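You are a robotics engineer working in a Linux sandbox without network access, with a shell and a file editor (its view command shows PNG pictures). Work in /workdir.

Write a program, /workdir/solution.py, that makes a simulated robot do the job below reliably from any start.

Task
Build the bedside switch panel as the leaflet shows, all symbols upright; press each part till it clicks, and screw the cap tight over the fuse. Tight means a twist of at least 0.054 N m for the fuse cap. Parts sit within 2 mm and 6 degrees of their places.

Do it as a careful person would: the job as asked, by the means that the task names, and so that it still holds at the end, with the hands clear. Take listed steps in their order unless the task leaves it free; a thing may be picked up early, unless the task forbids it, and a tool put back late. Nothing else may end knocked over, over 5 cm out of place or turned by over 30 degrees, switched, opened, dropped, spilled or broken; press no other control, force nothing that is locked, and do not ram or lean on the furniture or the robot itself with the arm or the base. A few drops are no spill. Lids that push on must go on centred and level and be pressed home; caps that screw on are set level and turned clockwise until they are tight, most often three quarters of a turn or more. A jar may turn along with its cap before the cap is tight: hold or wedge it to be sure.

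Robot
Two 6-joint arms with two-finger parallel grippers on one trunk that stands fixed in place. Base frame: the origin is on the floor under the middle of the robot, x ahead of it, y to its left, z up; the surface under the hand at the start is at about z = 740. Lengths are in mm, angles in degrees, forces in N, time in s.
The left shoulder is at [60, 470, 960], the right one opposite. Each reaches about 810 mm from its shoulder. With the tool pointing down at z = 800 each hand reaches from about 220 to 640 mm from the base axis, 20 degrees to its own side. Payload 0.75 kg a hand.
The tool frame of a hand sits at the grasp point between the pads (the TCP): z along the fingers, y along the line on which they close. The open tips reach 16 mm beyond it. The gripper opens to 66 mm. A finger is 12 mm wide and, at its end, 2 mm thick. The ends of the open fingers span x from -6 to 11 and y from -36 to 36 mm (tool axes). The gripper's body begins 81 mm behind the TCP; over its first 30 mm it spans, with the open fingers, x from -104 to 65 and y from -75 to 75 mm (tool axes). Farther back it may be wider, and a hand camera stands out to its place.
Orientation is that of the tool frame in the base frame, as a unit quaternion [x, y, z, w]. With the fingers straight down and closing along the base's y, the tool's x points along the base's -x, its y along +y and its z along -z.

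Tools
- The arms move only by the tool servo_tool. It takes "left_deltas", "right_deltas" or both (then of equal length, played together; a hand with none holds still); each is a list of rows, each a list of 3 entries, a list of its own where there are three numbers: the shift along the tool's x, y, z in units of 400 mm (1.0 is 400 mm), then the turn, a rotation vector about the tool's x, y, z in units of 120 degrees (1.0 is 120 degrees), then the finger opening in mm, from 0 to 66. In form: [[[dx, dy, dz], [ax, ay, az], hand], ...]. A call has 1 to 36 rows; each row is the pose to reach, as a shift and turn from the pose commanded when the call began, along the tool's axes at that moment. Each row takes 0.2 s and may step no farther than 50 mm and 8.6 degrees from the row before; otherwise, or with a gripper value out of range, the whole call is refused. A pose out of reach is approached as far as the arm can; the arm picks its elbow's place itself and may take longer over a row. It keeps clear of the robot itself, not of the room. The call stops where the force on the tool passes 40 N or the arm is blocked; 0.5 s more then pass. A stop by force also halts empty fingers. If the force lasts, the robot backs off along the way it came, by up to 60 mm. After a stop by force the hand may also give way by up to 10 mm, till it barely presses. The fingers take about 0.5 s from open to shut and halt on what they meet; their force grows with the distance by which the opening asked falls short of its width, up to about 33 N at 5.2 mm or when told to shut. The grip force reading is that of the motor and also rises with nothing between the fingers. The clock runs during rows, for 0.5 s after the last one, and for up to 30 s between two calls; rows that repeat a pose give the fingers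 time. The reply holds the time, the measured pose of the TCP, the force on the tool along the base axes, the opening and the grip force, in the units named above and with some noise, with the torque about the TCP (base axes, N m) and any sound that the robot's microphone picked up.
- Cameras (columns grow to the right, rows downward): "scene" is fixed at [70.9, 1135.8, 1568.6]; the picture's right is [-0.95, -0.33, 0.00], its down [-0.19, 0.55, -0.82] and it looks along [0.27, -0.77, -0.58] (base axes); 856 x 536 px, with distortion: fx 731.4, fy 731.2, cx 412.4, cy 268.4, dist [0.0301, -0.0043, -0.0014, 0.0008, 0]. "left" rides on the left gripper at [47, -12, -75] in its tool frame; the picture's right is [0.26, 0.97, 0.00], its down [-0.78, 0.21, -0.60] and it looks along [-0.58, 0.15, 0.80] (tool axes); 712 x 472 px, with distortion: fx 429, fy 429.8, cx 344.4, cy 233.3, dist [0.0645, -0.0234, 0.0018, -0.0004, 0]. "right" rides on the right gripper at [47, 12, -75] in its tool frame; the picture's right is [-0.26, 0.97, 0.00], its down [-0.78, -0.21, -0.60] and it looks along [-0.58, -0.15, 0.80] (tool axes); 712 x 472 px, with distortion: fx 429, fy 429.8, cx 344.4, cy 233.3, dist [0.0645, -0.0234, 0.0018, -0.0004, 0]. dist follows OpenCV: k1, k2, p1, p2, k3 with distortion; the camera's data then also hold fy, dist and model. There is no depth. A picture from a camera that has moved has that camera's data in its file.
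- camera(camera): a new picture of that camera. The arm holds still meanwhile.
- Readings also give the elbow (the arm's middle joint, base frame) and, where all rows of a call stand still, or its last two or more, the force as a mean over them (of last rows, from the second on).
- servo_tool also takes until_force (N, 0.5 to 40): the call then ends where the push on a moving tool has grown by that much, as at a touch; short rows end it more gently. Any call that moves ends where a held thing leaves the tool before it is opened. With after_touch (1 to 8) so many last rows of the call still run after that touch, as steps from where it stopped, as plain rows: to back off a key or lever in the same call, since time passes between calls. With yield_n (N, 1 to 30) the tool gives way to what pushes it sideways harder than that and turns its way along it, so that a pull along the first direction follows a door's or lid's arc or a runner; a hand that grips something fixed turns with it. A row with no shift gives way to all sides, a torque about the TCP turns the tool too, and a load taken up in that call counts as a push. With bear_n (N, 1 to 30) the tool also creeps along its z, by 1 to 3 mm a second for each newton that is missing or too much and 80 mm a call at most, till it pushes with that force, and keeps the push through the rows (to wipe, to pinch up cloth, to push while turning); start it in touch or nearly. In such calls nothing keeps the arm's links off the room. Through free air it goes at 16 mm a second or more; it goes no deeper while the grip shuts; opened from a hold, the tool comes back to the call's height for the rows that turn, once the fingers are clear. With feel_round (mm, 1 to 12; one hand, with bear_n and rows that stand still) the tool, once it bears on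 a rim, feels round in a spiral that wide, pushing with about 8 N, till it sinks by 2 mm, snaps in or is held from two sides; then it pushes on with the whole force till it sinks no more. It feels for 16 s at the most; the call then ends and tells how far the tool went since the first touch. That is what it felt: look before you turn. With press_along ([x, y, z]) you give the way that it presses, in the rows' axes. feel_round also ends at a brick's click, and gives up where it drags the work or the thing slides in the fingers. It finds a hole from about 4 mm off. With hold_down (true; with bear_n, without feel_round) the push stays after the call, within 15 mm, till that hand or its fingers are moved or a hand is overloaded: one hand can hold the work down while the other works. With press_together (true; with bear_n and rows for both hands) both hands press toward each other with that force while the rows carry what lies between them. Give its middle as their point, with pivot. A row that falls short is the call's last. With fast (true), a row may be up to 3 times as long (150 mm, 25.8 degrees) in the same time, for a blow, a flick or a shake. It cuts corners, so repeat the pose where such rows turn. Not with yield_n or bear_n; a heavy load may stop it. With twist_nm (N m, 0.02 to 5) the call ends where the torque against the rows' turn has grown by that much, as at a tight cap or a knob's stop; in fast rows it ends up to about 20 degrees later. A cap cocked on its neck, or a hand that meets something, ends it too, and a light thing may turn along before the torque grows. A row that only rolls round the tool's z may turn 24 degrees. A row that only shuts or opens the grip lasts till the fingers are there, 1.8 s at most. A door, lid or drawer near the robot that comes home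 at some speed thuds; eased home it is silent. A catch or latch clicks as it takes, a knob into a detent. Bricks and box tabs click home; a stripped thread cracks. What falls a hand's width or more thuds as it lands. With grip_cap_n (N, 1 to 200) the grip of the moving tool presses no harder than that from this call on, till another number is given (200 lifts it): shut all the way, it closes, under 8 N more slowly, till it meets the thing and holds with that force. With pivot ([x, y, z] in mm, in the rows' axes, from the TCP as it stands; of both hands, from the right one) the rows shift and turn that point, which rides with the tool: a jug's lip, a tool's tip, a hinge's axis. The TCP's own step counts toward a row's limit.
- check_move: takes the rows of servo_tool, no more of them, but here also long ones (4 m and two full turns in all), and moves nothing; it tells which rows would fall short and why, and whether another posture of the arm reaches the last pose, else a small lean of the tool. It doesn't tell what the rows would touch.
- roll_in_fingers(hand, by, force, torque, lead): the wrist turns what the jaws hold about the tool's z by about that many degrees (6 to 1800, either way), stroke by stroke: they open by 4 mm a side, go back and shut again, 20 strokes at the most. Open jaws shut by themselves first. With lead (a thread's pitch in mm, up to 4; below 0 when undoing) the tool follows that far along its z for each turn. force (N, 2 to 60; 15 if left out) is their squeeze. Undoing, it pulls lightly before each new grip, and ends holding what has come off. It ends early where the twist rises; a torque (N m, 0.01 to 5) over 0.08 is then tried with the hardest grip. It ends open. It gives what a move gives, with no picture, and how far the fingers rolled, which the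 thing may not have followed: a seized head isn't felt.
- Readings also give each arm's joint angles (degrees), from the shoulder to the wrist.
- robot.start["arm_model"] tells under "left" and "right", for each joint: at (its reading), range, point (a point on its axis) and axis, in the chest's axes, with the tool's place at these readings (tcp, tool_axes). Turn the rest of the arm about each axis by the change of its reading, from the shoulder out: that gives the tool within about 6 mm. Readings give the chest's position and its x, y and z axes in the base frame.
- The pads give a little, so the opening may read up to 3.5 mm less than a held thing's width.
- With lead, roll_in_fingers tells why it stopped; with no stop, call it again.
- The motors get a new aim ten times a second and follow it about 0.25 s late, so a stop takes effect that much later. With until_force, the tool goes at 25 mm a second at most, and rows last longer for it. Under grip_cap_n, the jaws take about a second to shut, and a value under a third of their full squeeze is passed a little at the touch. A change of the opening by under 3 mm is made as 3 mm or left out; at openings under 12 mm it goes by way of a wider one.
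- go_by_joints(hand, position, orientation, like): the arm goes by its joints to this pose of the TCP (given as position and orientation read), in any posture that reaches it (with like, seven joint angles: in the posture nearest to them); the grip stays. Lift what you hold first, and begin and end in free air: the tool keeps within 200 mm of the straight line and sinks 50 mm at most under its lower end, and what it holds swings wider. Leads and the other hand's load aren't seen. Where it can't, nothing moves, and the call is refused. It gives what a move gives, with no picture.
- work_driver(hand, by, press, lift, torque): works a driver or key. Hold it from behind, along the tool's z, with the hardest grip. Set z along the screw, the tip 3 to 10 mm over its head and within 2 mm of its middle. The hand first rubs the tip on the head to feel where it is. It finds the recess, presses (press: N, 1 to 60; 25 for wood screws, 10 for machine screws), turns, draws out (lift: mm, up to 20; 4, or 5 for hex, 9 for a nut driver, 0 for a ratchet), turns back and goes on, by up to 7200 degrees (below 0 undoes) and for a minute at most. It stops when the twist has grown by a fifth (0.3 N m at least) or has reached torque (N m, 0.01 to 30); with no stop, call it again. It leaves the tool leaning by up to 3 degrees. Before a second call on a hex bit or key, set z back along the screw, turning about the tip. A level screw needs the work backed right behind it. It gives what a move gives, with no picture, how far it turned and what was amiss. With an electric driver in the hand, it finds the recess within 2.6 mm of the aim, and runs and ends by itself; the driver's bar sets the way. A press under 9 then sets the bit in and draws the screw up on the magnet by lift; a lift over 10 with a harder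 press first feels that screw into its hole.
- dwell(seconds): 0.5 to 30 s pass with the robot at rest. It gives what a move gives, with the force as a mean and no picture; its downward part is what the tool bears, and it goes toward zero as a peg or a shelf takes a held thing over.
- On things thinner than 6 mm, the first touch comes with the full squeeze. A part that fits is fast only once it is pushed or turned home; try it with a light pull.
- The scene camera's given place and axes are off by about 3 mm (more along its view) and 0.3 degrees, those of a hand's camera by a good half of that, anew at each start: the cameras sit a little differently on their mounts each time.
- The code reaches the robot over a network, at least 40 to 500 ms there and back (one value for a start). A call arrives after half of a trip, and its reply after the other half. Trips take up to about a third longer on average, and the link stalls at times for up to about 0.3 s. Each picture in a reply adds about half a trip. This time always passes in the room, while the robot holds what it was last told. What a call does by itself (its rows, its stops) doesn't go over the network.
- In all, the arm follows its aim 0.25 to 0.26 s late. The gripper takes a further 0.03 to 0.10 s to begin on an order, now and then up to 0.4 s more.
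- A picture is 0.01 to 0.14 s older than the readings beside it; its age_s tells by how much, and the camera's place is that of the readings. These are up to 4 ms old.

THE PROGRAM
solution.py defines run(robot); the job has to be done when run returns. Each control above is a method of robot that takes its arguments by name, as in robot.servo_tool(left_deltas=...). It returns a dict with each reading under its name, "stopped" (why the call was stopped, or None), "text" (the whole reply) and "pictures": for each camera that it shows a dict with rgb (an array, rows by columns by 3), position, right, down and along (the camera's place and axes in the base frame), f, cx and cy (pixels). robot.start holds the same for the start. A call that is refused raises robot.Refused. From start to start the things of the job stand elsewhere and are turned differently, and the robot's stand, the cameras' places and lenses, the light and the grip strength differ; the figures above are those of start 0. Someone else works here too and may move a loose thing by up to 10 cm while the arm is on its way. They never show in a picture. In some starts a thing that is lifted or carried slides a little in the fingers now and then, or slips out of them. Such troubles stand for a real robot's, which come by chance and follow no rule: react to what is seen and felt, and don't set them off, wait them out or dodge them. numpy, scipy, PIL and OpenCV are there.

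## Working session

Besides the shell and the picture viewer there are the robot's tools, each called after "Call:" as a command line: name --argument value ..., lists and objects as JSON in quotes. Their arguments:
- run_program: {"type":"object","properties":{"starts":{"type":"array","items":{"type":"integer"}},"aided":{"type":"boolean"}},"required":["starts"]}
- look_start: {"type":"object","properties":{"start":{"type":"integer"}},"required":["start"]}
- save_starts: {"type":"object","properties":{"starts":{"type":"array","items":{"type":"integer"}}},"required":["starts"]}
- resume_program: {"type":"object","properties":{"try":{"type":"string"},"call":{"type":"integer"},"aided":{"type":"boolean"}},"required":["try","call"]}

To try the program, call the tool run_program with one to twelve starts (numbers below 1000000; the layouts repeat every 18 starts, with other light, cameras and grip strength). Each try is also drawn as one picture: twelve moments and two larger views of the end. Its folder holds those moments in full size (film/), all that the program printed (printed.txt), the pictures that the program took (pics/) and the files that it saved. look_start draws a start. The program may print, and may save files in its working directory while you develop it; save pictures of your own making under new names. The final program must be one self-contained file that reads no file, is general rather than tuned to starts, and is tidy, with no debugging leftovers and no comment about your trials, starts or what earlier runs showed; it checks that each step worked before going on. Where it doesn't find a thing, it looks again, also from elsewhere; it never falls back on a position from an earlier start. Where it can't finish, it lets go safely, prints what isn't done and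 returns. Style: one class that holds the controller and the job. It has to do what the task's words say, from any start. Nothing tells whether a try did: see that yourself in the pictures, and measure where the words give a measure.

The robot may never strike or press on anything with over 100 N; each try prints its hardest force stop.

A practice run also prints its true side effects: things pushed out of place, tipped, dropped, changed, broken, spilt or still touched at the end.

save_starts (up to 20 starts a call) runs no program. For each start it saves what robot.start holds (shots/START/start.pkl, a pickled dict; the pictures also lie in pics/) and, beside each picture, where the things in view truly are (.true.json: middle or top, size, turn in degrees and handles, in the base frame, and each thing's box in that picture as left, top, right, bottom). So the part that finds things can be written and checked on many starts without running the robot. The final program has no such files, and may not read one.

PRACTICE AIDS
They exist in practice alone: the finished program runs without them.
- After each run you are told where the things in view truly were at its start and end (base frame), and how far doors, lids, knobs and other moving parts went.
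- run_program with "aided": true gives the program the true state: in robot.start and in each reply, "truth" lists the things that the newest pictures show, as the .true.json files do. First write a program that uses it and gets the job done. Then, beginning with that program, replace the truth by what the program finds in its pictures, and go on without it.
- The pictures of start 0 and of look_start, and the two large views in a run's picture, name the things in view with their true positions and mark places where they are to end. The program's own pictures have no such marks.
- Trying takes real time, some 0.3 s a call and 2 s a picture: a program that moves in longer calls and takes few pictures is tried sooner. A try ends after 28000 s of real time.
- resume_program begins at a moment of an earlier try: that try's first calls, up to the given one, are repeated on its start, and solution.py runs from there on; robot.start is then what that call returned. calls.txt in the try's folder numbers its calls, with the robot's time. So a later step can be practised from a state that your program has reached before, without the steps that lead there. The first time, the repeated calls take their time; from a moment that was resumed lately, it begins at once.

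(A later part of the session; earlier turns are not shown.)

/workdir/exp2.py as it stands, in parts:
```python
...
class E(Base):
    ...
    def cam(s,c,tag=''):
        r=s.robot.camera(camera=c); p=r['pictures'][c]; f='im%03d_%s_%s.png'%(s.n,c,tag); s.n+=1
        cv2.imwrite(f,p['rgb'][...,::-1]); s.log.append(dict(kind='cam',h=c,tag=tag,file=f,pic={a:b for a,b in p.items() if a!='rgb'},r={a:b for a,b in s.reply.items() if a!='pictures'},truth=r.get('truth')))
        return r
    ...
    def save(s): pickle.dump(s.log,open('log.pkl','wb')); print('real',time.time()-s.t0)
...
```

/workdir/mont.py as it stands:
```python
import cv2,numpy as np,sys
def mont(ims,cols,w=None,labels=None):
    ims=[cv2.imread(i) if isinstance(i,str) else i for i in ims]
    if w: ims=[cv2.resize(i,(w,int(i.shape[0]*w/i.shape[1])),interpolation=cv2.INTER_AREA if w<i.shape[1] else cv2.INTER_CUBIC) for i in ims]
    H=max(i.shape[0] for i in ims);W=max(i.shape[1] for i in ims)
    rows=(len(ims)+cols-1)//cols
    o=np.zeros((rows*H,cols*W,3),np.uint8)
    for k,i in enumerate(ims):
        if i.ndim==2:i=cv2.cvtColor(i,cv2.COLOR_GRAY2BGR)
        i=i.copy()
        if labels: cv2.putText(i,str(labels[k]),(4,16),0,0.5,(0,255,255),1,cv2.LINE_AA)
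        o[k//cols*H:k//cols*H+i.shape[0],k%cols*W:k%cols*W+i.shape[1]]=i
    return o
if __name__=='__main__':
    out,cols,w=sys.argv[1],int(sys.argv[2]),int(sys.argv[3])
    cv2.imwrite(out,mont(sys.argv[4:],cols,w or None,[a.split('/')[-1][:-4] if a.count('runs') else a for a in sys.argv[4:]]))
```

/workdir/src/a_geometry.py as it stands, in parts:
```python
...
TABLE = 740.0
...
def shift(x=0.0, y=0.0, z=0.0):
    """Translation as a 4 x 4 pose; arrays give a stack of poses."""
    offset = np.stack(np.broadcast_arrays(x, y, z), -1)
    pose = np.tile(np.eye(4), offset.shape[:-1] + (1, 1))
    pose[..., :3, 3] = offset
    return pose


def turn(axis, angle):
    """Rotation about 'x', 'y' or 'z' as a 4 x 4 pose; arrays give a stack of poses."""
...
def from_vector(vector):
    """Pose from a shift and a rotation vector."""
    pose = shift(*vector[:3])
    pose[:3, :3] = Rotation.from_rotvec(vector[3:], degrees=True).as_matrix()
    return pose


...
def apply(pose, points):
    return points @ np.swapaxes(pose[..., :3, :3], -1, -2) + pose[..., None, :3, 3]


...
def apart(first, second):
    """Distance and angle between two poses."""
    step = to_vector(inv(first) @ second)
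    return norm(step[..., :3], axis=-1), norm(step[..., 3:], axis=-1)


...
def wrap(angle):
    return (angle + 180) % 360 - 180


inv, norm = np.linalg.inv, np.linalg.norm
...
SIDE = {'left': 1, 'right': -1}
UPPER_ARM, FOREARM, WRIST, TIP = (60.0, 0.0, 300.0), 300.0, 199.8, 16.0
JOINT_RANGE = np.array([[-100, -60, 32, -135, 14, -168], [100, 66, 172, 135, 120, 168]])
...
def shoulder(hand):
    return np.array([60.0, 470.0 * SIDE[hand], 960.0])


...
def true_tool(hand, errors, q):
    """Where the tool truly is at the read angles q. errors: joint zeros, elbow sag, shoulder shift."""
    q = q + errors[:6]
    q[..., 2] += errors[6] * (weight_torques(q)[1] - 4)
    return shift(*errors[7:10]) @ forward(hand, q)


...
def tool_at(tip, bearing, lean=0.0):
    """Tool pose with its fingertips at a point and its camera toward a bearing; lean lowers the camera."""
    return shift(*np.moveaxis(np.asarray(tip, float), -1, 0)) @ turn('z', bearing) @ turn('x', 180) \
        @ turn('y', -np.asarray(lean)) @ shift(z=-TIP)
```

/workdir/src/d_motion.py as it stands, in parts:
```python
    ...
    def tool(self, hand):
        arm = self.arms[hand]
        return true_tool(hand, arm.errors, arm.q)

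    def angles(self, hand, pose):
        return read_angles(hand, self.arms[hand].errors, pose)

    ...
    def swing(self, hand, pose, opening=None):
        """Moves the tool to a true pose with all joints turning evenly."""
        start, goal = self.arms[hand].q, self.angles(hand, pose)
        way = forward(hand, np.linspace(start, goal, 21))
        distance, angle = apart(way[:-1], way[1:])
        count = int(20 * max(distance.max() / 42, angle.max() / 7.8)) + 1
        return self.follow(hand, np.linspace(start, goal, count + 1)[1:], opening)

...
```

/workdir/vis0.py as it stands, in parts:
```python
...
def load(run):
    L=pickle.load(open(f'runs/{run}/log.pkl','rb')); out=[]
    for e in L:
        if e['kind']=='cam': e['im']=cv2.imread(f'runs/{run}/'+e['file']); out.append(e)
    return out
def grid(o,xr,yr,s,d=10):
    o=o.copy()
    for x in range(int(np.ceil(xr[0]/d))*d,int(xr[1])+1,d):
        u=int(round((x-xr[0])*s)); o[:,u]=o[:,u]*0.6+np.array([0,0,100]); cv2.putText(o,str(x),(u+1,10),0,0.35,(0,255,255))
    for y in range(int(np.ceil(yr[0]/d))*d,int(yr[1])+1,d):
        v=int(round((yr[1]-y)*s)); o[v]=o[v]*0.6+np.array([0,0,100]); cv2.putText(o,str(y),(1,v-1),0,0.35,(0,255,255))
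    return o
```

View /workdir/v/a.png

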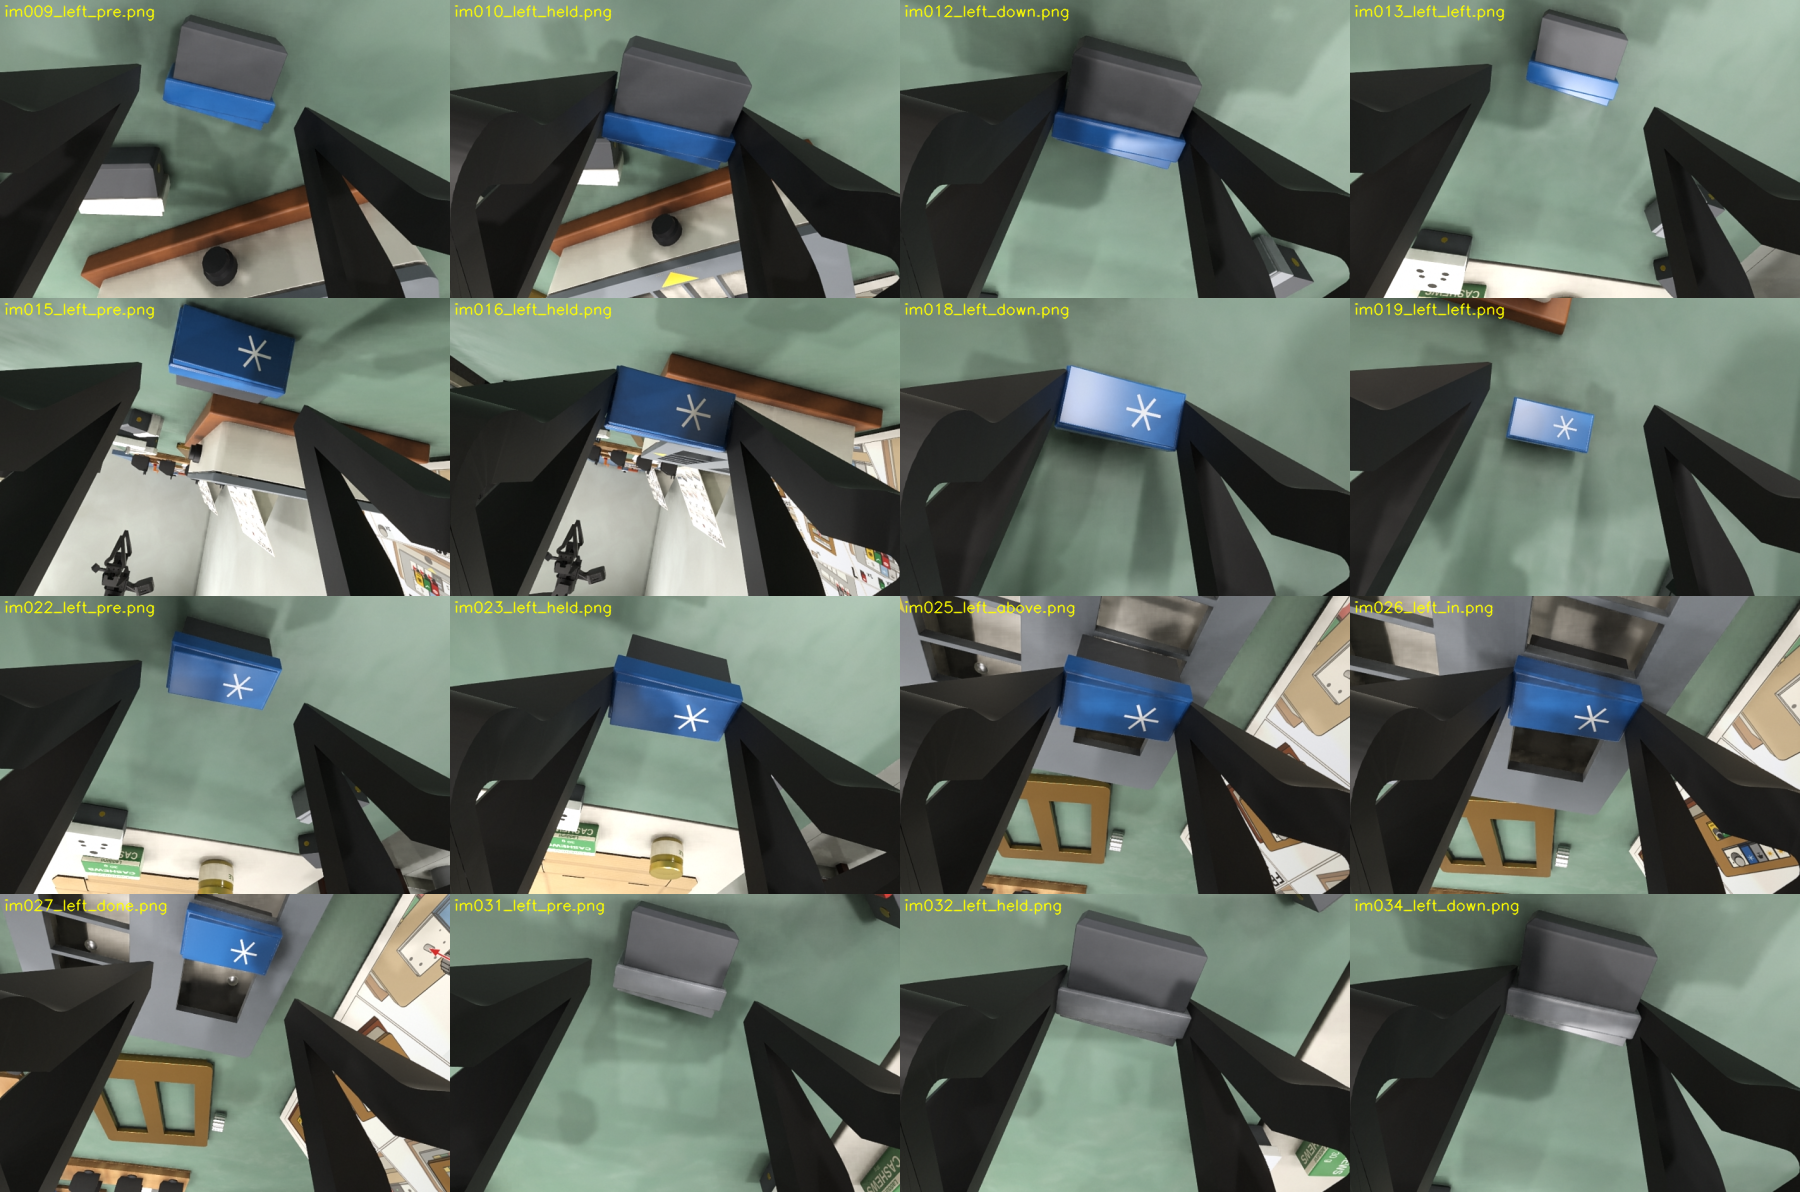

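```bash
cd /workdir && cat t.py | head -40; python3 - <<'E'
import pickle,numpy as np
for i in (0,5,11,17):
    s=pickle.load(open(f'shots/{i}/start.pkl','rb')); p=s['pictures']['left']
    print(i,s['chest position'],s['left_position'],s['right_position'],p['position'],p['right'],p['f'],p['cx'],p['dist'],s['arm_model']['left']['joints'][0] if 'joints' in s['arm_model']['left'] else list(s['arm_model']['left']))
E
cd runs/005_start10; python3 ../../mont.py ../../v/a.png 4 450 im063* im065* im067* im069* im045* im046* im050* im051* im035* im036* im055* im060*
```

```text
from fit0 import *
from mont import mont
np.set_printoptions(suppress=True,linewidth=200)
L2=load('005_start10')
for e,C in zip(L2,pickle.load(open('C005.pkl','rb'))): e['C']=C; prep(e)
q=dict(bw=19.5,bl=40,hw=22,hl=45,c=2,ch=3,bh=21,ht=30.6,kind='switch',rw=20,rl=42,r0=4,r1=1,ny=5,nr=6,ni=3,nh=5,dr=18.3,sr=2,sh=11)
def lying(c,yaw,flip=False,H=35): 
    return T(rz(yaw),[*c,751])@T(ry(-86+0))@T(rz(180 if flip else 0),[0,0,-H/2])
def init(M,es,q):
    sh=module(q).done(step=2.5); best=None
    for flip in (0,180):
      for dx in (-3,0,3):
        for dy in (-3,0,3):
            M2=T(p=[dx,dy,0])@M@T(rz(flip)); S=0
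            for e in es:
                i,X,uv,t=points(e,e['C'],sh,M2); n,off,w=measure(e,uv,t,2); S+=(w*np.exp(-off**2/8)).mean()
            if best is None or S>best[0]: best=(S,M2)
    return best[1]
ims=[]
def go(gs,q,keys):
    gs=[[init(M,[L2[i] for i in ii],q),[L2[i] for i in ii]] for M,ii in gs]
    bundle2(gs,module,q,[],(5,4,3,3,2,2),slack=(.6,.12))
    q=bundle2(gs,module,q,keys,(2,2,1.5,1.5,1,1,1),slack=(.6,.12))
    for M,es,xs in gs[:2]:
        for e,x in list(zip(es,xs))[:4]: ims.append(draw(e,e['C']@ex(x),[(module(q).done(step=2.5),M)],2)[466-200:466+200,688-200:688+200])
    return q
q=go([(lying((380,134),153),range(5)),(lying((351,211),138),range(10,15)),(lying((332,425),168),range(5,10)),(lying((290,509),48),range(25,30))],q,['bw','bl','hw','hl','c','ch','bh','ht','rw','rl','r0','r1'])
go([(lying((278,-53),166,H=36),range(50,55))],{**q,'kind':'holder'},['bw','bl','hw','hl','c','ch','bh','ht','ny','nr','ni','nh'])
go([(lying((339,-216),-159,H=31),range(45,50))],{**q,'kind':'plain'},['bw','bl','hw','hl','c','ch','bh','ht'])
go([(T(rz(173),[359,42,740]),range(15,20))],{**q,'kind':'reg','bw':42,'hw':44.5},['bw','bl','hw','hl','bh','dr','sr','sh'])
cv2.imwrite('v/a.png',mont(ims,5))
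0 [0.1, -0.1, 959.9] [459.8, 333.2, 1009.1] [339.2, -94.6, 985.9] [ 414.2  320.5 1084.9] [-0.255   0.9669  0.0091] 429.0 344.4 [ 0.0645 -0.0234  0.0018 -0.0004  0.    ] ['at', 'range', 'point', 'axis', 'slides', 'tcp', 'tool_axes']
5 [-0.2, -0.0, 959.9] [357.2, 216.3, 979.4] [274.8, -87.4, 1056.1] [ 310.4  203.2 1055.2] [-0.2526  0.9675  0.0119] 429.0 344.4 [ 0.0645 -0.0234  0.0018 -0.0004  0.    ] ['at', 'range', 'point', 'axis', 'slides', 'tcp', 'tool_axes']
11 [0.1, -0.0, 959.9] [320.9, 147.2, 1064.2] [281.2, -63.8, 1036.5] [ 274.5  134.1 1139.5] [-0.2543  0.9671  0.0134] 429.0 344.4 [ 0.0645 -0.0234  0.0018 -0.0004  0.    ] ['at', 'range', 'point', 'axis', 'slides', 'tcp', 'tool_axes']
17 [0.2, -0.0, 959.9] [345.0, 235.7, 998.8] [344.7, -73.7, 1022.2] [ 298.7  222.8 1074.3] [-0.2532  0.9674  0.011 ] 429.0 344.4 [ 0.0645 -0.0234  0.0018 -0.0004  0.    ] ['at', 'range', 'point', 'axis', 'slides', 'tcp', 'tool_axes']
```

View /workdir/v/a.png

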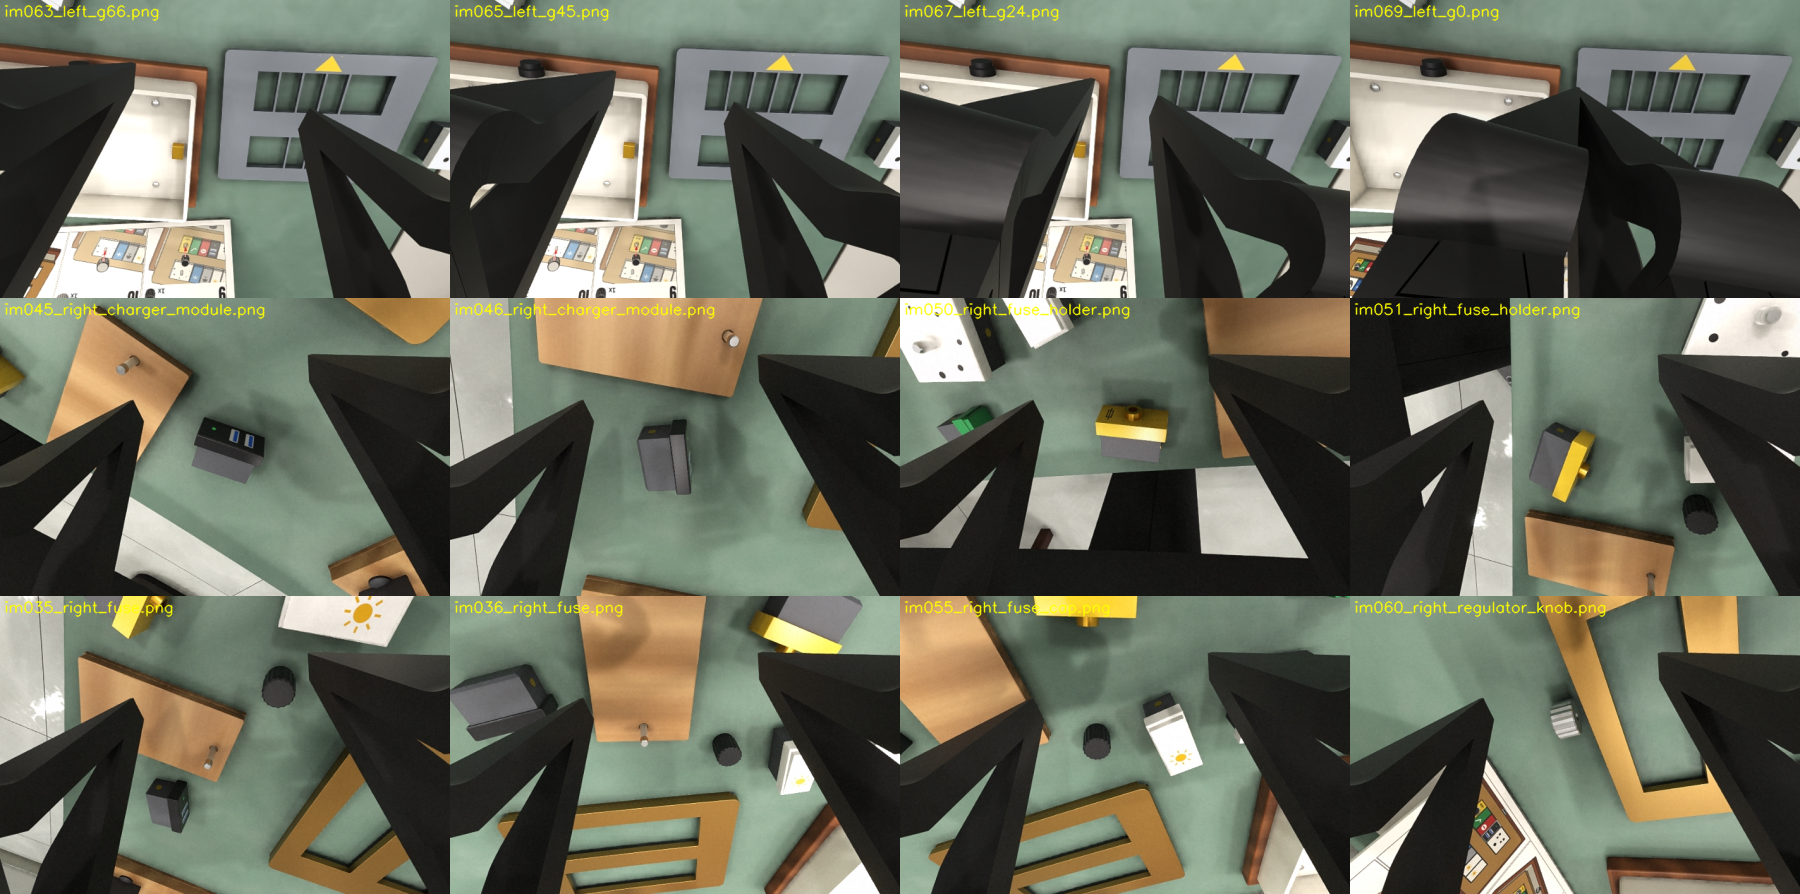

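```bash
cd /workdir && cat > src/b_shapes.py <<'E'
# ---------------------------------------------------------------- shapes: unions of convex solids


def outline(width, length, corner=0.0, at=(0, 0)):
    """Corners of a rectangle, cut off by this much."""
    return [(at[0] + sx * (width / 2 - dx), at[1] + sy * (length / 2 - dy))
            for sx in (-1, 1) for sy in (-1, 1) for dx, dy in {(corner, 0), (0, corner)}]


def circle(radius, at=(0, 0)):
    angle = np.arange(12) * np.pi / 6
    return np.add(at, 1.02 * radius * np.c_[np.cos(angle), np.sin(angle)])


def prism(points, *levels):
    return np.array([(x, y, z) for x, y in points for z in levels], float)


def box(x, y, z):
    return prism([(a, b) for a in x for b in y], *z)


def walls(width, length, corner, inner_x, inner_y, z):
    """Four solids round a rectangular hole."""
    outer = outline(width, length, corner)
    ends = [[p for p in outer if p[0] * s > 0] + [(s * inner_x, -length / 2), (s * inner_x, length / 2)]
            for s in (-1, 1)]
    return [prism(end, *z) for end in ends] + \
           [box((-inner_x, inner_x), (s * inner_y, s * length / 2), z) for s in (-1, 1)]


def make_shape(*groups, step=2.5):
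    """A shape from (colour, solid, ...) groups: its planes, its corners and points along its edges."""
    solids = [(colour, solid) for colour, *members in groups for solid in members]
    planes, edges = np.tile([0, 0, 1e-6, -1.0], (len(solids), 14, 1)), []
    for k, (_, corners) in enumerate(solids):
        hull = ConvexHull(corners)
        own = hull.equations[np.unique(hull.equations.round(3), axis=0, return_index=True)[1]]
        planes[k, :len(own)] = own
        for i, j in zip(*np.nonzero(hull.neighbors > np.arange(len(hull.simplices))[:, None])):
            first, second = hull.equations[[i, hull.neighbors[i, j]], :3]
            start, end = corners[np.delete(hull.simplices[i], j)]
            if first @ second < 0.999 and norm(end - start) > 1.4:
                count = max(1, int(norm(end - start) / step))
                edges += [(start + (end - start) * (n + 0.5) / count, (end - start) / norm(end - start), first, second)
                          for n in range(count)]
    points, along, first, second = np.moveaxis(np.array(edges), 1, 0)
    filled = [depth_in(planes, points + 0.2 * (a * first + b * second)) > 0.01
              for a, b in ((1, -1), (-1, 1), (1, 1))]
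    creased = ((filled[0] & filled[1]) | (~filled[0] & ~filled[1])) & ~filled[2]
    keep = creased & (np.arange(len(points)) == first_twin(points, creased))
    return Record(planes=planes, colours=[colour for colour, _ in solids], solids=[solid for _, solid in solids],
                  corners=np.vstack([solid for _, solid in solids]), points=points[keep], along=along[keep],
                  faces=np.stack([first, second], 1)[keep])


def first_twin(points, among):
    """For each point the first of the chosen ones at the same place."""
    return ((norm(points[:, None] - points, axis=-1) < 0.05) & among).argmax(1)


def depth_in(planes, points):
    """How deep the points lie in the solids; below zero about how far outside."""
    return -(points @ planes[:, :, :3].reshape(-1, 3).T + planes[:, :, 3].ravel()) \
        .reshape(len(points), len(planes), -1).max(2).min(1)


def cast(planes, origins, ways, shrink=0.0):
    """How far each ray runs till it enters each solid (inf if it does not)."""
    height = np.einsum('spk,nk->nsp', planes[..., :3], origins) + planes[..., 3] + shrink
    rate = np.einsum('spk,nk->nsp', planes[..., :3], ways) + 1e-9
    enter = np.where(rate < 0, -height / rate, 0).max(2)
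    leave = np.where(rate > 0, -height / rate, np.inf).min(2)
    return np.where(enter < leave, enter, np.inf)


PITCH, ROW, FACE = 22.5, 35.0, 30.8


def module_shape(width, colour, *extra):
    body = np.vstack([prism(outline(width - 6.3, 36.2), 0), prism(outline(width - 2.5, 40), 2.5, 21)])
    return make_shape(('dark', body), (colour, prism(outline(width, 44.8), 21, FACE)), *extra)


def switch_shape(colour):
    rocker = np.vstack([prism(outline(19.7, 41.8), FACE), box((-9.85, 9.85), [-20.9], [FACE + 3.9]),
                        box((-9.85, 9.85), [20.9], [FACE + 0.7])])
    return module_shape(21.8, colour, (colour, rocker))


def frame_shape():
    z = (5, 10.6)
    bars = [box((s * (x - 1), s * (x + 1)), (s * 14.5, s * 55.5), z) for s in (-1, 1) for x in (-45, -22.5, 0, 22.5)]
    arrow = prism([(-12, -58.5), (12, -58.5), (0, -72)], 10.6, 10.9)
    return make_shape(('slate', *walls(198, 148, 3, 66.5, 55.5, z), box((-66.5, 66.5), (-14.5, 14.5), z), *bars),
                      ('yellow', arrow), step=6)


def cover_shape():
    return make_shape(('gold', *walls(206, 156, 4, 68.5, 58.25, (4, 9.6)), box((-68.5, 68.5), (-11.75, 11.75), (4, 9.6)),
                       *walls(206, 156, 4, 99, 75, (0, 4))), step=6)


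def base_shape():
    gland = apply(shift(0, -74, 31) @ turn('x', 90), prism(circle(11), 0, 13))
    return make_shape(('brown', prism(outline(216, 172, 2), 0, 15.5)), ('dark', gland),
                      ('white', *walls(198, 148, 3, 95, 70, (15.5, 52)), box((-95, 95), (-70, 70), (15.5, 19))), step=6)


SHAPES = {
    'base': base_shape(), 'frame': frame_shape(), 'cover': cover_shape(),
    'block': make_shape(('wood', prism(outline(64, 112), 0, 10)), step=5),
    'light': switch_shape('white'), 'lamp': switch_shape('grey'), 'cooling': switch_shape('blue'),
    'privacy': switch_shape('red'), 'housekeeping': switch_shape('green'),
    'charger': module_shape(21.8, 'dark'), 'socket': module_shape(44.5, 'white'),
    'holder': module_shape(21.8, 'yellow', ('gold', prism(circle(5.5), FACE, 36))),
    'regulator': module_shape(44.5, 'white', ('grey', prism(circle(3), FACE, 42))),
    'knob': make_shape(('grey', prism(circle(12), 0, 15))),
    'cap': make_shape(('dark', prism(circle(9), 0, 19))),
    'fuse': make_shape(('grey', prism(circle(2.5), 0, 25))),
}

E
cat > src/e_look.py <<'E'
    # ------------------------------------------------------------ pictures

    def camera(self, picture):
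        """True pose of the camera that took a picture."""
        arm = self.arms[picture.hand]
        return true_tool(picture.hand, arm.errors, picture.q) @ arm.mount @ from_vector(arm.errors[10:])

    def snap(self, hand):
        reply = self.robot.camera(camera=hand)
        return self.develop(hand, reply['pictures'][hand], self.arms[hand].width)

    def viewpoint(self, hand, point, distance, bearing=None, lean=-10, leans=(-30, -20, -10, 0, 10, 20, 30)):
        """A tool pose from which the camera sees a point clear of the fingers, or None."""
        arm = self.arms[hand]
        bearings, leans = (grid.ravel() for grid in np.meshgrid(np.arange(0, 360, 15), leans))
        sight = apply(arm.mount, np.array([[0, -0.25, 0.97]]) * distance)[0]
        poses = tool_at(point, bearings, leans) @ shift(*(TIP * Z - sight))
        q = self.angles(hand, poses)
        cost = abs(leans - lean) + 0.1 * abs(q - arm.q).sum(-1)
        if bearing is not None:
            cost += abs(wrap(bearings - bearing))
        for k in np.argsort(np.where(self.in_reach(hand, poses, 6), cost, np.inf))[:self.in_reach(hand, poses, 6).sum()]:
            if self.is_clear(poses[k], 66):
                return poses[k]
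        return None

    def in_reach(self, hand, poses, margin=0):
        q = self.angles(hand, poses)
        inside = ((q > JOINT_RANGE[0] + margin) & (q < JOINT_RANGE[1] - margin)).all(-1)
        ends = apply(poses, np.array([[0, 0, 0], [0, 0, -WRIST], [-104, 0, -96]])) - shoulder(hand)
        return inside & (norm(ends[..., :2], axis=-1) > [205, 185, 130]).all(-1)

E
cat > solution.py <<'E'
import sys; sys.path.insert(0,'/workdir')
from exp2 import *
exec('class V(E):\n'+open('/workdir/src/e_look.py').read())
def run(robot):
    d=V(robot); d.is_clear=lambda *a:True
    for h,a in d.arms.items():
        a.errors=np.zeros(16); p=robot.start['pictures'][h]; C=shift(*p['position']); C[:3,:3]=Rotation.from_matrix(np.array([p['right'],p['down'],p['along']]).T).as_matrix(); a.mount=inv(a.read)@C
    try:
        d.swing('right',tool_at([300,-520,1020],180))
        for h,s in SIDE.items():
            for x,y in ((340,0),(570,20),(590,250),(340,240),(340,480),(590,480)):
                M=d.viewpoint(h,[x,s*y,TABLE],340,bearing=180-s*(470-y)/12); d.swing(h,M); d.cam(h); print(h,M[:3,3],d.arms[h].q,apart(M,d.tool(h))[0].round(1))
            if s>0: d.swing(h,tool_at([300,520,1020],180))
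    finally: d.save()
E
python3 -c "
import time;t=time.time()
exec(open('src/a_geometry.py').read()+open('src/b_shapes.py').read()); print(time.time()-t,{k:len(s.points) for k,s in SHAPES.items()})"
```

```text
1.019233226776123 {'base': 578, 'frame': 654, 'cover': 608, 'block': 144, 'light': 278, 'lamp': 278, 'cooling': 278, 'privacy': 278, 'housekeeping': 278, 'charger': 230, 'socket': 302, 'holder': 266, 'regulator': 362, 'knob': 120, 'cap': 108, 'fuse': 120}
```

```bash
cd /workdir && python3 - <<'E'
s=open('src/b_shapes.py').read()
a=s.index("    filled = [depth_in"); b=s.index("    return Record(planes")
s=s[:a]+"""    filled = sum(depth_in(planes, points + 0.2 * (a * first + b * second)) > 0.001 for a, b in ((1, -1), (-1, 1), (1, 1)))
    keep = filled % 2 == 0  # an outer or an inner edge, not a mere joint between two solids
"""+s[b:]
a=s.index("def first_twin"); b=s.index("def depth_in")
s=s[:a]+s[b:]
open('src/b_shapes.py','w').write(s)
E
sed -i 's/^    finally: d.save()/    finally: d.save()/; s/; print(h,M\[:3,3\].*$//' solution.py
```

```text
(no output)
```

Call:
run_program --starts '[0,1,2,3,4,5,6,7,8]' --aided true

```text
start 0: the program ran to its end; ended at 46 s after 26 calls; force stops 0; side effects: none; picture: runs/011_start0/film.png
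truly, at the start (base frame, mm): switch panel base middle [566.0, 102.0, 766.0], turned -100.0 degrees; fuse middle [440.0, -208.0, 756.0], turned -90.0 degrees; grid frame middle [620.0, 347.0, 745.0], turned 82.0 degrees; light switch middle [448.0, 296.0, 751.0], turned 116.0 degrees; light switch middle [478.0, -90.0, 751.0], turned -23.0 degrees; lamp switch middle [363.0, 426.0, 751.0], turned -50.0 degrees; cooling switch middle [443.0, 369.0, 751.0], turned -157.0 degrees; fan regulator middle [380.0, -105.0, 761.0], turned -169.0 degrees; socket module middle [401.0, 129.0, 755.0], turned -27.0 degrees; charger module middle [412.0, -307.0, 751.0], turned 31.0 degrees; privacy switch middle [437.0, 455.0, 751.0], turned 90.0 degrees; housekeeping switch middle [373.0, 18.0, 751.0], turned 93.0 degrees; fuse holder middle [321.0, 174.0, 751.0], turned -169.0 degrees; fuse cap middle [300.0, -131.0, 749.0], turned -77.0 degrees; cover plate middle [613.0, -189.0, 745.0], turned 89.0 degrees; regulator knob middle [486.0, -315.0, 747.0], turned 172.0 degrees
truly, at the end (base frame, mm): switch panel base middle [566.0, 102.0, 766.0], turned -100.0 degrees; grid frame middle [620.0, 347.0, 745.0], turned 82.0 degrees; light switch middle [448.0, 296.0, 751.0], turned 116.0 degrees; lamp switch middle [363.0, 426.0, 751.0], turned -50.0 degrees; cooling switch middle [443.0, 369.0, 751.0], turned -157.0 degrees; fan regulator middle [380.0, -105.0, 761.0], turned -169.0 degrees; socket module middle [401.0, 129.0, 755.0], turned -27.0 degrees; charger module middle [412.0, -307.0, 751.0], turned 31.0 degrees; privacy switch middle [437.0, 455.0, 751.0], turned 90.0 degrees; housekeeping switch middle [373.0, 18.0, 751.0], turned 93.0 degrees; fuse holder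 middle [321.0, 174.0, 751.0], turned -169.0 degrees; fuse cap middle [300.0, -131.0, 749.0], turned -77.0 degrees; cover plate middle [613.0, -189.0, 745.0], turned 89.0 degrees; vane middle [537.0, -482.0, 778.0], turned -90.0 degrees; vane middle [537.0, -438.0, 778.0], turned -90.0 degrees; vane middle [617.0, -482.0, 778.0], turned -90.0 degrees
real 27.77674627304077

start 1: the program ran to its end; ended at 40 s after 26 calls; force stops 0; side effects: none; picture: runs/011_start1/film.png
truly, at the start (base frame, mm): switch panel base middle [579.0, 184.0, 766.0], turned -92.0 degrees; fuse middle [436.0, -114.0, 756.0], turned -91.0 degrees; grid frame middle [552.0, 446.0, 745.0], turned 72.0 degrees; light switch middle [340.0, 308.0, 751.0], turned -19.0 degrees; light switch middle [341.0, 145.0, 751.0], turned 3.0 degrees; lamp switch middle [365.0, 75.0, 751.0], turned -13.0 degrees; cooling switch middle [420.0, 178.0, 751.0], turned -90.0 degrees; fan regulator middle [414.0, -5.0, 761.0], turned 136.0 degrees; socket module middle [388.0, 539.0, 755.0], turned -173.0 degrees; charger module middle [377.0, -260.0, 751.0], turned -30.0 degrees; privacy switch middle [401.0, 409.0, 751.0], turned 75.0 degrees; housekeeping switch middle [446.0, 112.0, 751.0], turned -65.0 degrees; fuse holder middle [321.0, 400.0, 751.0], turned -36.0 degrees; fuse cap middle [354.0, 238.0, 749.0], turned 88.0 degrees; cover plate middle [559.0, -66.0, 745.0], turned -92.0 degrees; regulator knob middle [307.0, 80.0, 747.0], turned 173.0 degrees
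truly, at the end (base frame, mm): switch panel base middle [579.0, 184.0, 766.0], turned -92.0 degrees; grid frame middle [552.0, 446.0, 745.0], turned 72.0 degrees; light switch middle [340.0, 308.0, 751.0], turned -19.0 degrees; light switch middle [341.0, 145.0, 751.0], turned 3.0 degrees; lamp switch middle [365.0, 75.0, 751.0], turned -13.0 degrees; cooling switch middle [420.0, 178.0, 751.0], turned -90.0 degrees; fan regulator middle [414.0, -5.0, 761.0], turned 136.0 degrees; socket module middle [388.0, 539.0, 755.0], turned -173.0 degrees; charger module middle [377.0, -260.0, 751.0], turned -30.0 degrees; privacy switch middle [401.0, 409.0, 751.0], turned 75.0 degrees; housekeeping switch middle [446.0, 112.0, 751.0], turned -65.0 degrees; fuse holder middle [321.0, 400.0, 751.0], turned -36.0 degrees; fuse cap middle [354.0, 238.0, 749.0], turned 88.0 degrees; cover plate middle [559.0, -66.0, 745.0], turned -92.0 degrees; regulator knob middle [307.0, 80.0, 747.0], turned 173.0 degrees; vane middle [537.0, -382.0, 778.0], turned -90.0 degrees
real 25.182095527648926

start 2: the program ran to its end; ended at 35 s after 26 calls; force stops 0; side effects: none; picture: runs/011_start2/film.png
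truly, at the start (base frame, mm): switch panel base middle [586.0, -38.0, 766.0], turned -93.0 degrees; fuse middle [405.0, -319.0, 756.0], turned -83.0 degrees; grid frame middle [580.0, 207.0, 745.0], turned -110.0 degrees; light switch middle [317.0, 277.0, 751.0], turned 125.0 degrees; light switch middle [349.0, -431.0, 751.0], turned -140.0 degrees; lamp switch middle [381.0, 259.0, 751.0], turned 1.0 degrees; cooling switch middle [421.0, 80.0, 757.0], turned -112.0 degrees; fan regulator middle [351.0, 19.0, 761.0], turned 155.0 degrees; socket module middle [416.0, 147.0, 755.0], turned -96.0 degrees; charger module middle [433.0, -1.0, 751.0], turned 174.0 degrees; privacy switch middle [354.0, -59.0, 751.0], turned 57.0 degrees; housekeeping switch middle [368.0, -144.0, 751.0], turned 37.0 degrees; fuse holder middle [338.0, 158.0, 751.0], turned -76.0 degrees; fuse cap middle [584.0, -492.0, 749.0], turned 145.0 degrees; cover plate middle [569.0, -288.0, 745.0], turned -80.0 degrees; regulator knob middle [435.0, -167.0, 747.0], turned 130.0 degrees
truly, at the end (base frame, mm): switch panel base middle [586.0, -38.0, 766.0], turned -93.0 degrees; fuse middle [405.0, -319.0, 756.0], turned -83.0 degrees; grid frame middle [580.0, 207.0, 745.0], turned -110.0 degrees; light switch middle [317.0, 277.0, 751.0], turned 125.0 degrees; light switch middle [349.0, -431.0, 751.0], turned -140.0 degrees; lamp switch middle [381.0, 259.0, 751.0], turned 1.0 degrees; cooling switch middle [421.0, 80.0, 757.0], turned -112.0 degrees; fan regulator middle [351.0, 19.0, 761.0], turned 155.0 degrees; socket module middle [416.0, 147.0, 755.0], turned -96.0 degrees; housekeeping switch middle [368.0, -144.0, 751.0], turned 37.0 degrees; fuse holder middle [338.0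, 158.0, 751.0], turned -76.0 degrees; fuse cap middle [584.0, -492.0, 749.0], turned 145.0 degrees; cover plate middle [569.0, -288.0, 745.0], turned -80.0 degrees; regulator knob middle [435.0, -167.0, 747.0], turned 130.0 degrees; vane middle [537.0, -588.0, 778.0], turned -90.0 degrees; vane middle [617.0, -588.0, 778.0], turned -90.0 degrees
real 23.216875791549683

start 3: the program ran to its end; ended at 34 s after 26 calls; force stops 0; side effects: none; picture: runs/011_start3/film.png
truly, at the start (base frame, mm): switch panel base middle [598.0, -30.0, 766.0], turned -92.0 degrees; grid frame middle [639.0, 262.0, 745.0], turned -177.0 degrees; light switch middle [346.0, 385.0, 751.0], turned -80.0 degrees; light switch middle [319.0, -226.0, 751.0], turned -57.0 degrees; lamp switch middle [464.0, -30.0, 751.0], turned 165.0 degrees; cooling switch middle [343.0, 53.0, 751.0], turned 83.0 degrees; fan regulator middle [395.0, -163.0, 761.0], turned 38.0 degrees; socket module middle [337.0, 135.0, 755.0], turned -174.0 degrees; charger module middle [404.0, -8.0, 751.0], turned 10.0 degrees; privacy switch middle [419.0, 321.0, 751.0], turned 176.0 degrees; housekeeping switch middle [437.0, 66.0, 751.0], turned -8.0 degrees; fuse holder middle [351.0, 226.0, 751.0], turned -65.0 degrees; fuse cap middle [326.0, -128.0, 749.0], turned 143.0 degrees; cover plate middle [570.0, -273.0, 745.0], turned 82.0 degrees; regulator knob middle [605.0, -220.0, 752.0], turned -159.0 degrees; fuse block middle [386.0, -339.0, 745.0], turned -75.0 degrees
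truly, at the end (base frame, mm): switch panel base middle [598.0, -30.0, 766.0], turned -92.0 degrees; grid frame middle [639.0, 262.0, 745.0], turned -177.0 degrees; light switch middle [346.0, 385.0, 751.0], turned -80.0 degrees; lamp switch middle [464.0, -30.0, 751.0], turned 165.0 degrees; cooling switch middle [343.0, 53.0, 751.0], turned 83.0 degrees; socket module middle [337.0, 135.0, 755.0], turned -174.0 degrees; charger module middle [404.0, -8.0, 751.0], turned 10.0 degrees; fuse holder middle [351.0, 226.0, 751.0], turned -65.0 degrees; fuse cap middle [326.0, -128.0, 749.0], turned 143.0 degrees; cover plate middle [570.0, -273.0, 745.0], turned 82.0 degrees; vane middle [537.0, -538.0, 778.0], turned -90.0 degrees; vane middle [617.0, -538.0, 778.0], turned -90.0 degrees; vane middle [457.0, -538.0, 778.0], turned -90.0 degrees; vane middle [537.0, -582.0, 778.0], turned -90.0 degrees; vane middle [617.0, -582.0, 778.0], turned -90.0 degrees; vane middle [457.0, -582.0, 778.0], turned -90.0 degrees
real 23.384061336517334

start 4: the program ran to its end; ended at 40 s after 26 calls; force stops 0; side effects: none; picture: runs/011_start4/film.png
truly, at the start (base frame, mm): switch panel base middle [552.0, -8.0, 766.0], turned -83.0 degrees; fuse middle [360.0, -325.0, 756.0], turned -91.0 degrees; grid frame middle [516.0, 228.0, 745.0], turned 92.0 degrees; light switch middle [453.0, 381.0, 751.0], turned -86.0 degrees; light switch middle [375.0, -160.0, 751.0], turned 180.0 degrees; lamp switch middle [397.0, 65.0, 751.0], turned 23.0 degrees; cooling switch middle [385.0, 354.0, 751.0], turned 74.0 degrees; fan regulator middle [286.0, -204.0, 761.0], turned -154.0 degrees; socket module middle [355.0, 229.0, 755.0], turned -84.0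 degrees; charger module middle [392.0, -15.0, 751.0], turned 68.0 degrees; privacy switch middle [295.0, 68.0, 751.0], turned 107.0 degrees; housekeeping switch middle [367.0, -85.0, 751.0], turned 25.0 degrees; fuse holder middle [292.0, 346.0, 751.0], turned -155.0 degrees; fuse cap middle [325.0, -377.0, 748.0], turned 178.0 degrees; cover plate middle [536.0, -247.0, 745.0], turned 92.0 degrees; regulator knob middle [384.0, -229.0, 747.0], turned -178.0 degrees
truly, at the end (base frame, mm): switch panel base middle [552.0, -8.0, 766.0], turned -83.0 degrees; grid frame middle [516.0, 228.0, 745.0], turned 92.0 degrees; light switch middle [453.0, 381.0, 751.0], turned -86.0 degrees; light switch middle [375.0, -160.0, 751.0], turned 180.0 degrees; lamp switch middle [397.0, 65.0, 751.0], turned 23.0 degrees; cooling switch middle [385.0, 354.0, 751.0], turned 74.0 degrees; fan regulator middle [286.0, -204.0, 761.0], turned -154.0 degrees; socket module middle [355.0, 229.0, 755.0], turned -84.0 degrees; charger module middle [392.0, -15.0, 751.0], turned 68.0 degrees; privacy switch middle [295.0, 68.0, 751.0], turned 107.0 degrees; housekeeping switch middle [367.0, -85.0, 751.0], turned 25.0 degrees; fuse holder middle [292.0, 346.0, 751.0], turned -155.0 degrees; fuse cap middle [325.0, -377.0, 748.0], turned 178.0 degrees; cover plate middle [536.0, -247.0, 745.0], turned 92.0 degrees; regulator knob middle [384.0, -229.0, 747.0], turned -178.0 degrees; vane middle [568.0, -538.0, 778.0], turned -90.0 degrees
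real 25.041790008544922

start 5: the program ran to its end; ended at 39 s after 26 calls; force stops 0; side effects: none; picture: runs/011_start5/film.png
truly, at the start (base frame, mm): switch panel base middle [579.0, 10.0, 766.0], turned -82.0 degrees; fuse middle [432.0, -276.0, 756.0], turned -94.0 degrees; grid frame middle [581.0, 264.0, 745.0], turned -91.0 degrees; light switch middle [410.0, 292.0, 751.0], turned 20.0 degrees; light switch middle [372.0, -187.0, 751.0], turned 142.0 degrees; lamp switch middle [409.0, 14.0, 751.0], turned 99.0 degrees; cooling switch middle [411.0, -115.0, 751.0], turned -90.0 degrees; fan regulator middle [334.0, 92.0, 761.0], turned -166.0 degrees; socket module middle [433.0, 80.0, 755.0], turned 20.0 degrees; charger module middle [339.0, -20.0, 751.0], turned -113.0 degrees; privacy switch middle [405.0, 171.0, 751.0], turned 118.0 degrees; housekeeping switch middle [405.0, -50.0, 751.0], turned 163.0 degrees; fuse holder middle [312.0, 278.0, 751.0], turned 17.0 degrees; fuse cap middle [437.0, -345.0, 749.0], turned -166.0 degrees; cover plate middle [563.0, -294.0, 745.0], turned -100.0 degrees; regulator knob middle [577.0, -280.0, 757.0], turned -72.0 degrees
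truly, at the end (base frame, mm): switch panel base middle [579.0, 10.0, 766.0], turned -82.0 degrees; fuse middle [432.0, -276.0, 756.0], turned -94.0 degrees; grid frame middle [581.0, 264.0, 745.0], turned -91.0 degrees; light switch middle [410.0, 292.0, 751.0], turned 20.0 degrees; light switch middle [372.0, -187.0, 751.0], turned 142.0 degrees; cooling switch middle [411.0, -115.0, 751.0], turned -90.0 degrees; fan regulator middle [334.0, 92.0, 761.0], turned -166.0 degrees; privacy switch middle [405.0, 171.0, 751.0], turned 118.0 degrees; fuse holder middle [312.0, 278.0, 751.0], turned 17.0 degrees; fuse cap middle [437.0, -345.0, 749.0], turned -166.0 degrees; cover plate middle [563.0, -294.0, 745.0], turned -100.0 degrees; regulator knob middle [577.0, -280.0, 757.0], turned -72.0 degrees; vane middle [537.0, -538.0, 778.0], turned -90.0 degrees; vane middle [617.0, -538.0, 778.0], turned -90.0 degrees; vane middle [457.0, -538.0, 778.0], turned -90.0 degrees; vane middle [537.0, -582.0, 778.0], turned -90.0 degrees
real 23.428552389144897

start 6: the program ran to its end; ended at 33 s after 26 calls; force stops 0; side effects: none; picture: runs/011_start6/film.png
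truly, at the start (base frame, mm): switch panel base middle [547.0, -44.0, 766.0], turned -86.0 degrees; fuse middle [370.0, -336.0, 756.0], turned -104.0 degrees; grid frame middle [535.0, 213.0, 745.0], turned -132.0 degrees; light switch middle [383.0, -14.0, 751.0], turned 136.0 degrees; light switch middle [382.0, -421.0, 751.0], turned -79.0 degrees; lamp switch middle [322.0, 127.0, 751.0], turned 27.0 degrees; cooling switch middle [314.0, 328.0, 751.0], turned -120.0 degrees; fan regulator middle [536.0, -239.0, 761.0], turned 13.0 degrees; socket module middle [342.0, 215.0, 755.0], turned -120.0 degrees; charger module middle [417.0, -191.0, 751.0], turned -22.0 degrees; privacy switch middle [370.0, 62.0, 751.0], turned 102.0 degrees; housekeeping switch middle [298.0, 7.0, 751.0], turned 117.0 degrees; fuse holder middle [343.0, -90.0, 751.0], turned 153.0 degrees; fuse cap middle [331.0, -206.0, 749.0], turned 50.0 degrees; cover plate middle [544.0, -383.0, 745.0], turned 7.0 degrees; regulator knob middle [492.0, -348.0, 751.0], turned -22.0 degrees
truly, at the end (base frame, mm): switch panel base middle [547.0, -44.0, 766.0], turned -86.0 degrees; fuse middle [370.0, -336.0, 756.0], turned -104.0 degrees; grid frame middle [535.0, 213.0, 745.0], turned -132.0 degrees; light switch middle [382.0, -421.0, 751.0], turned -79.0 degrees; cooling switch middle [314.0, 328.0, 751.0], turned -120.0 degrees; fan regulator middle [536.0, -239.0, 761.0], turned 13.0 degrees; socket module middle [342.0, 215.0, 755.0], turned -120.0 degrees; charger module middle [417.0, -191.0, 751.0], turned -22.0 degrees; housekeeping switch middle [298.0, 7.0, 751.0], turned 117.0 degrees; fuse holder middle [343.0, -90.0, 751.0], turned 153.0 degrees; fuse cap middle [331.0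, -206.0, 749.0], turned 50.0 degrees; cover plate middle [544.0, -383.0, 745.0], turned 7.0 degrees; regulator knob middle [492.0, -348.0, 751.0], turned -22.0 degrees; vane middle [567.0, -588.0, 778.0], turned -90.0 degrees; vane middle [487.0, -588.0, 778.0], turned -90.0 degrees; vane middle [567.0, -632.0, 778.0], turned -90.0 degrees
real 22.280620574951172

start 7: the program ran to its end; ended at 30 s after 26 calls; force stops 0; side effects: none; picture: runs/011_start7/film.png
truly, at the start (base frame, mm): switch panel base middle [600.0, -77.0, 766.0], turned -88.0 degrees; fuse middle [418.0, -411.0, 756.0], turned -72.0 degrees; grid frame middle [566.0, 184.0, 745.0], turned 130.0 degrees; light switch middle [317.0, 103.0, 751.0], turned 95.0 degrees; light switch middle [348.0, -322.0, 751.0], turned -111.0 degrees; lamp switch middle [390.0, 104.0, 751.0], turned 98.0 degrees; cooling switch middle [332.0, 31.0, 751.0], turned 0.0 degrees; fan regulator middle [329.0, -209.0, 761.0], turned 126.0 degrees; socket module middle [323.0, -36.0, 755.0], turned -92.0 degrees; charger module middle [437.0, -164.0, 751.0], turned 83.0 degrees; privacy switch middle [407.0, -24.0, 751.0], turned 106.0 degrees; housekeeping switch middle [421.0, -98.0, 751.0], turned 121.0 degrees; fuse holder middle [389.0, 181.0, 751.0], turned -41.0 degrees; fuse cap middle [558.0, -222.0, 748.0], turned -115.0 degrees; cover plate middle [606.0, -339.0, 745.0], turned -117.0 degrees; regulator knob middle [542.0, -332.0, 757.0], turned -112.0 degrees
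truly, at the end (base frame, mm): switch panel base middle [600.0, -77.0, 766.0], turned -88.0 degrees; fuse middle [418.0, -411.0, 756.0], turned -72.0 degrees; grid frame middle [566.0, 184.0, 745.0], turned 130.0 degrees; light switch middle [348.0, -322.0, 751.0], turned -111.0 degrees; fan regulator middle [329.0, -209.0, 761.0], turned 126.0 degrees; socket module middle [323.0, -36.0, 755.0], turned -92.0 degrees; charger module middle [437.0, -164.0, 751.0], turned 83.0 degrees; privacy switch middle [407.0, -24.0, 751.0], turned 106.0 degrees; housekeeping switch middle [421.0, -98.0, 751.0], turned 121.0 degrees; fuse cap middle [558.0, -222.0, 748.0], turned -115.0 degrees; cover plate middle [606.0, -339.0, 745.0], turned -117.0 degrees; regulator knob middle [542.0, -332.0, 757.0], turned -112.0 degrees; vane middle [537.0, -638.0, 778.0], turned -90.0 degrees; vane middle [617.0, -638.0, 778.0], turned -90.0 degrees; vane middle [457.0, -638.0, 778.0], turned -90.0 degrees; fuse block middle [376.0, -425.0, 745.0], turned -72.0 degrees
real 21.51846170425415

start 8: the program ran to its end; ended at 34 s after 26 calls; force stops 0; side effects: none; picture: runs/011_start8/film.png
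truly, at the start (base frame, mm): switch panel base middle [586.0, 119.0, 766.0], turned -14.0 degrees; fuse middle [410.0, -194.0, 756.0], turned -95.0 degrees; grid frame middle [572.0, 361.0, 745.0], turned -166.0 degrees; light switch middle [393.0, 232.0, 751.0], turned -26.0 degrees; light switch middle [320.0, 13.0, 751.0], turned -166.0 degrees; lamp switch middle [387.0, 73.0, 751.0], turned -5.0 degrees; cooling switch middle [346.0, 141.0, 751.0], turned -16.0 degrees; fan regulator middle [371.0, -306.0, 761.0], turned 62.0 degrees; socket module middle [410.0, 385.0, 755.0], turned 114.0 degrees; charger module middle [329.0, -92.0, 751.0], turned 135.0 degrees; privacy switch middle [358.0, 463.0, 751.0], turned -149.0 degrees; housekeeping switch middle [415.0, 140.0, 751.0], turned -158.0 degrees; fuse holder middle [420.0, -29.0, 751.0], turned -9.0 degrees; fuse cap middle [331.0, -186.0, 759.0], turned -119.0 degrees; cover plate middle [586.0, -185.0, 745.0], turned -75.0 degrees; regulator knob middle [578.0, -194.0, 757.0], turned 94.0 degrees
truly, at the end (base frame, mm): switch panel base middle [586.0, 119.0, 766.0], turned -14.0 degrees; grid frame middle [572.0, 361.0, 745.0], turned -166.0 degrees; light switch middle [320.0, 13.0, 751.0], turned -166.0 degrees; lamp switch middle [387.0, 73.0, 751.0], turned -5.0 degrees; cooling switch middle [346.0, 141.0, 751.0], turned -16.0 degrees; fan regulator middle [371.0, -306.0, 761.0], turned 62.0 degrees; socket module middle [410.0, 385.0, 755.0], turned 114.0 degrees; charger module middle [329.0, -92.0, 751.0], turned 135.0 degrees; privacy switch middle [358.0, 463.0, 751.0], turned -149.0 degrees; housekeeping switch middle [415.0, 140.0, 751.0], turned -158.0 degrees; fuse holder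 middle [420.0, -29.0, 751.0], turned -9.0 degrees; fuse cap middle [331.0, -186.0, 759.0], turned -119.0 degrees; cover plate middle [586.0, -185.0, 745.0], turned -75.0 degrees; regulator knob middle [578.0, -194.0, 757.0], turned 94.0 degrees; vane middle [537.0, -482.0, 778.0], turned -90.0 degrees; vane middle [537.0, -438.0, 778.0], turned -90.0 degrees
real 23.562788009643555
```

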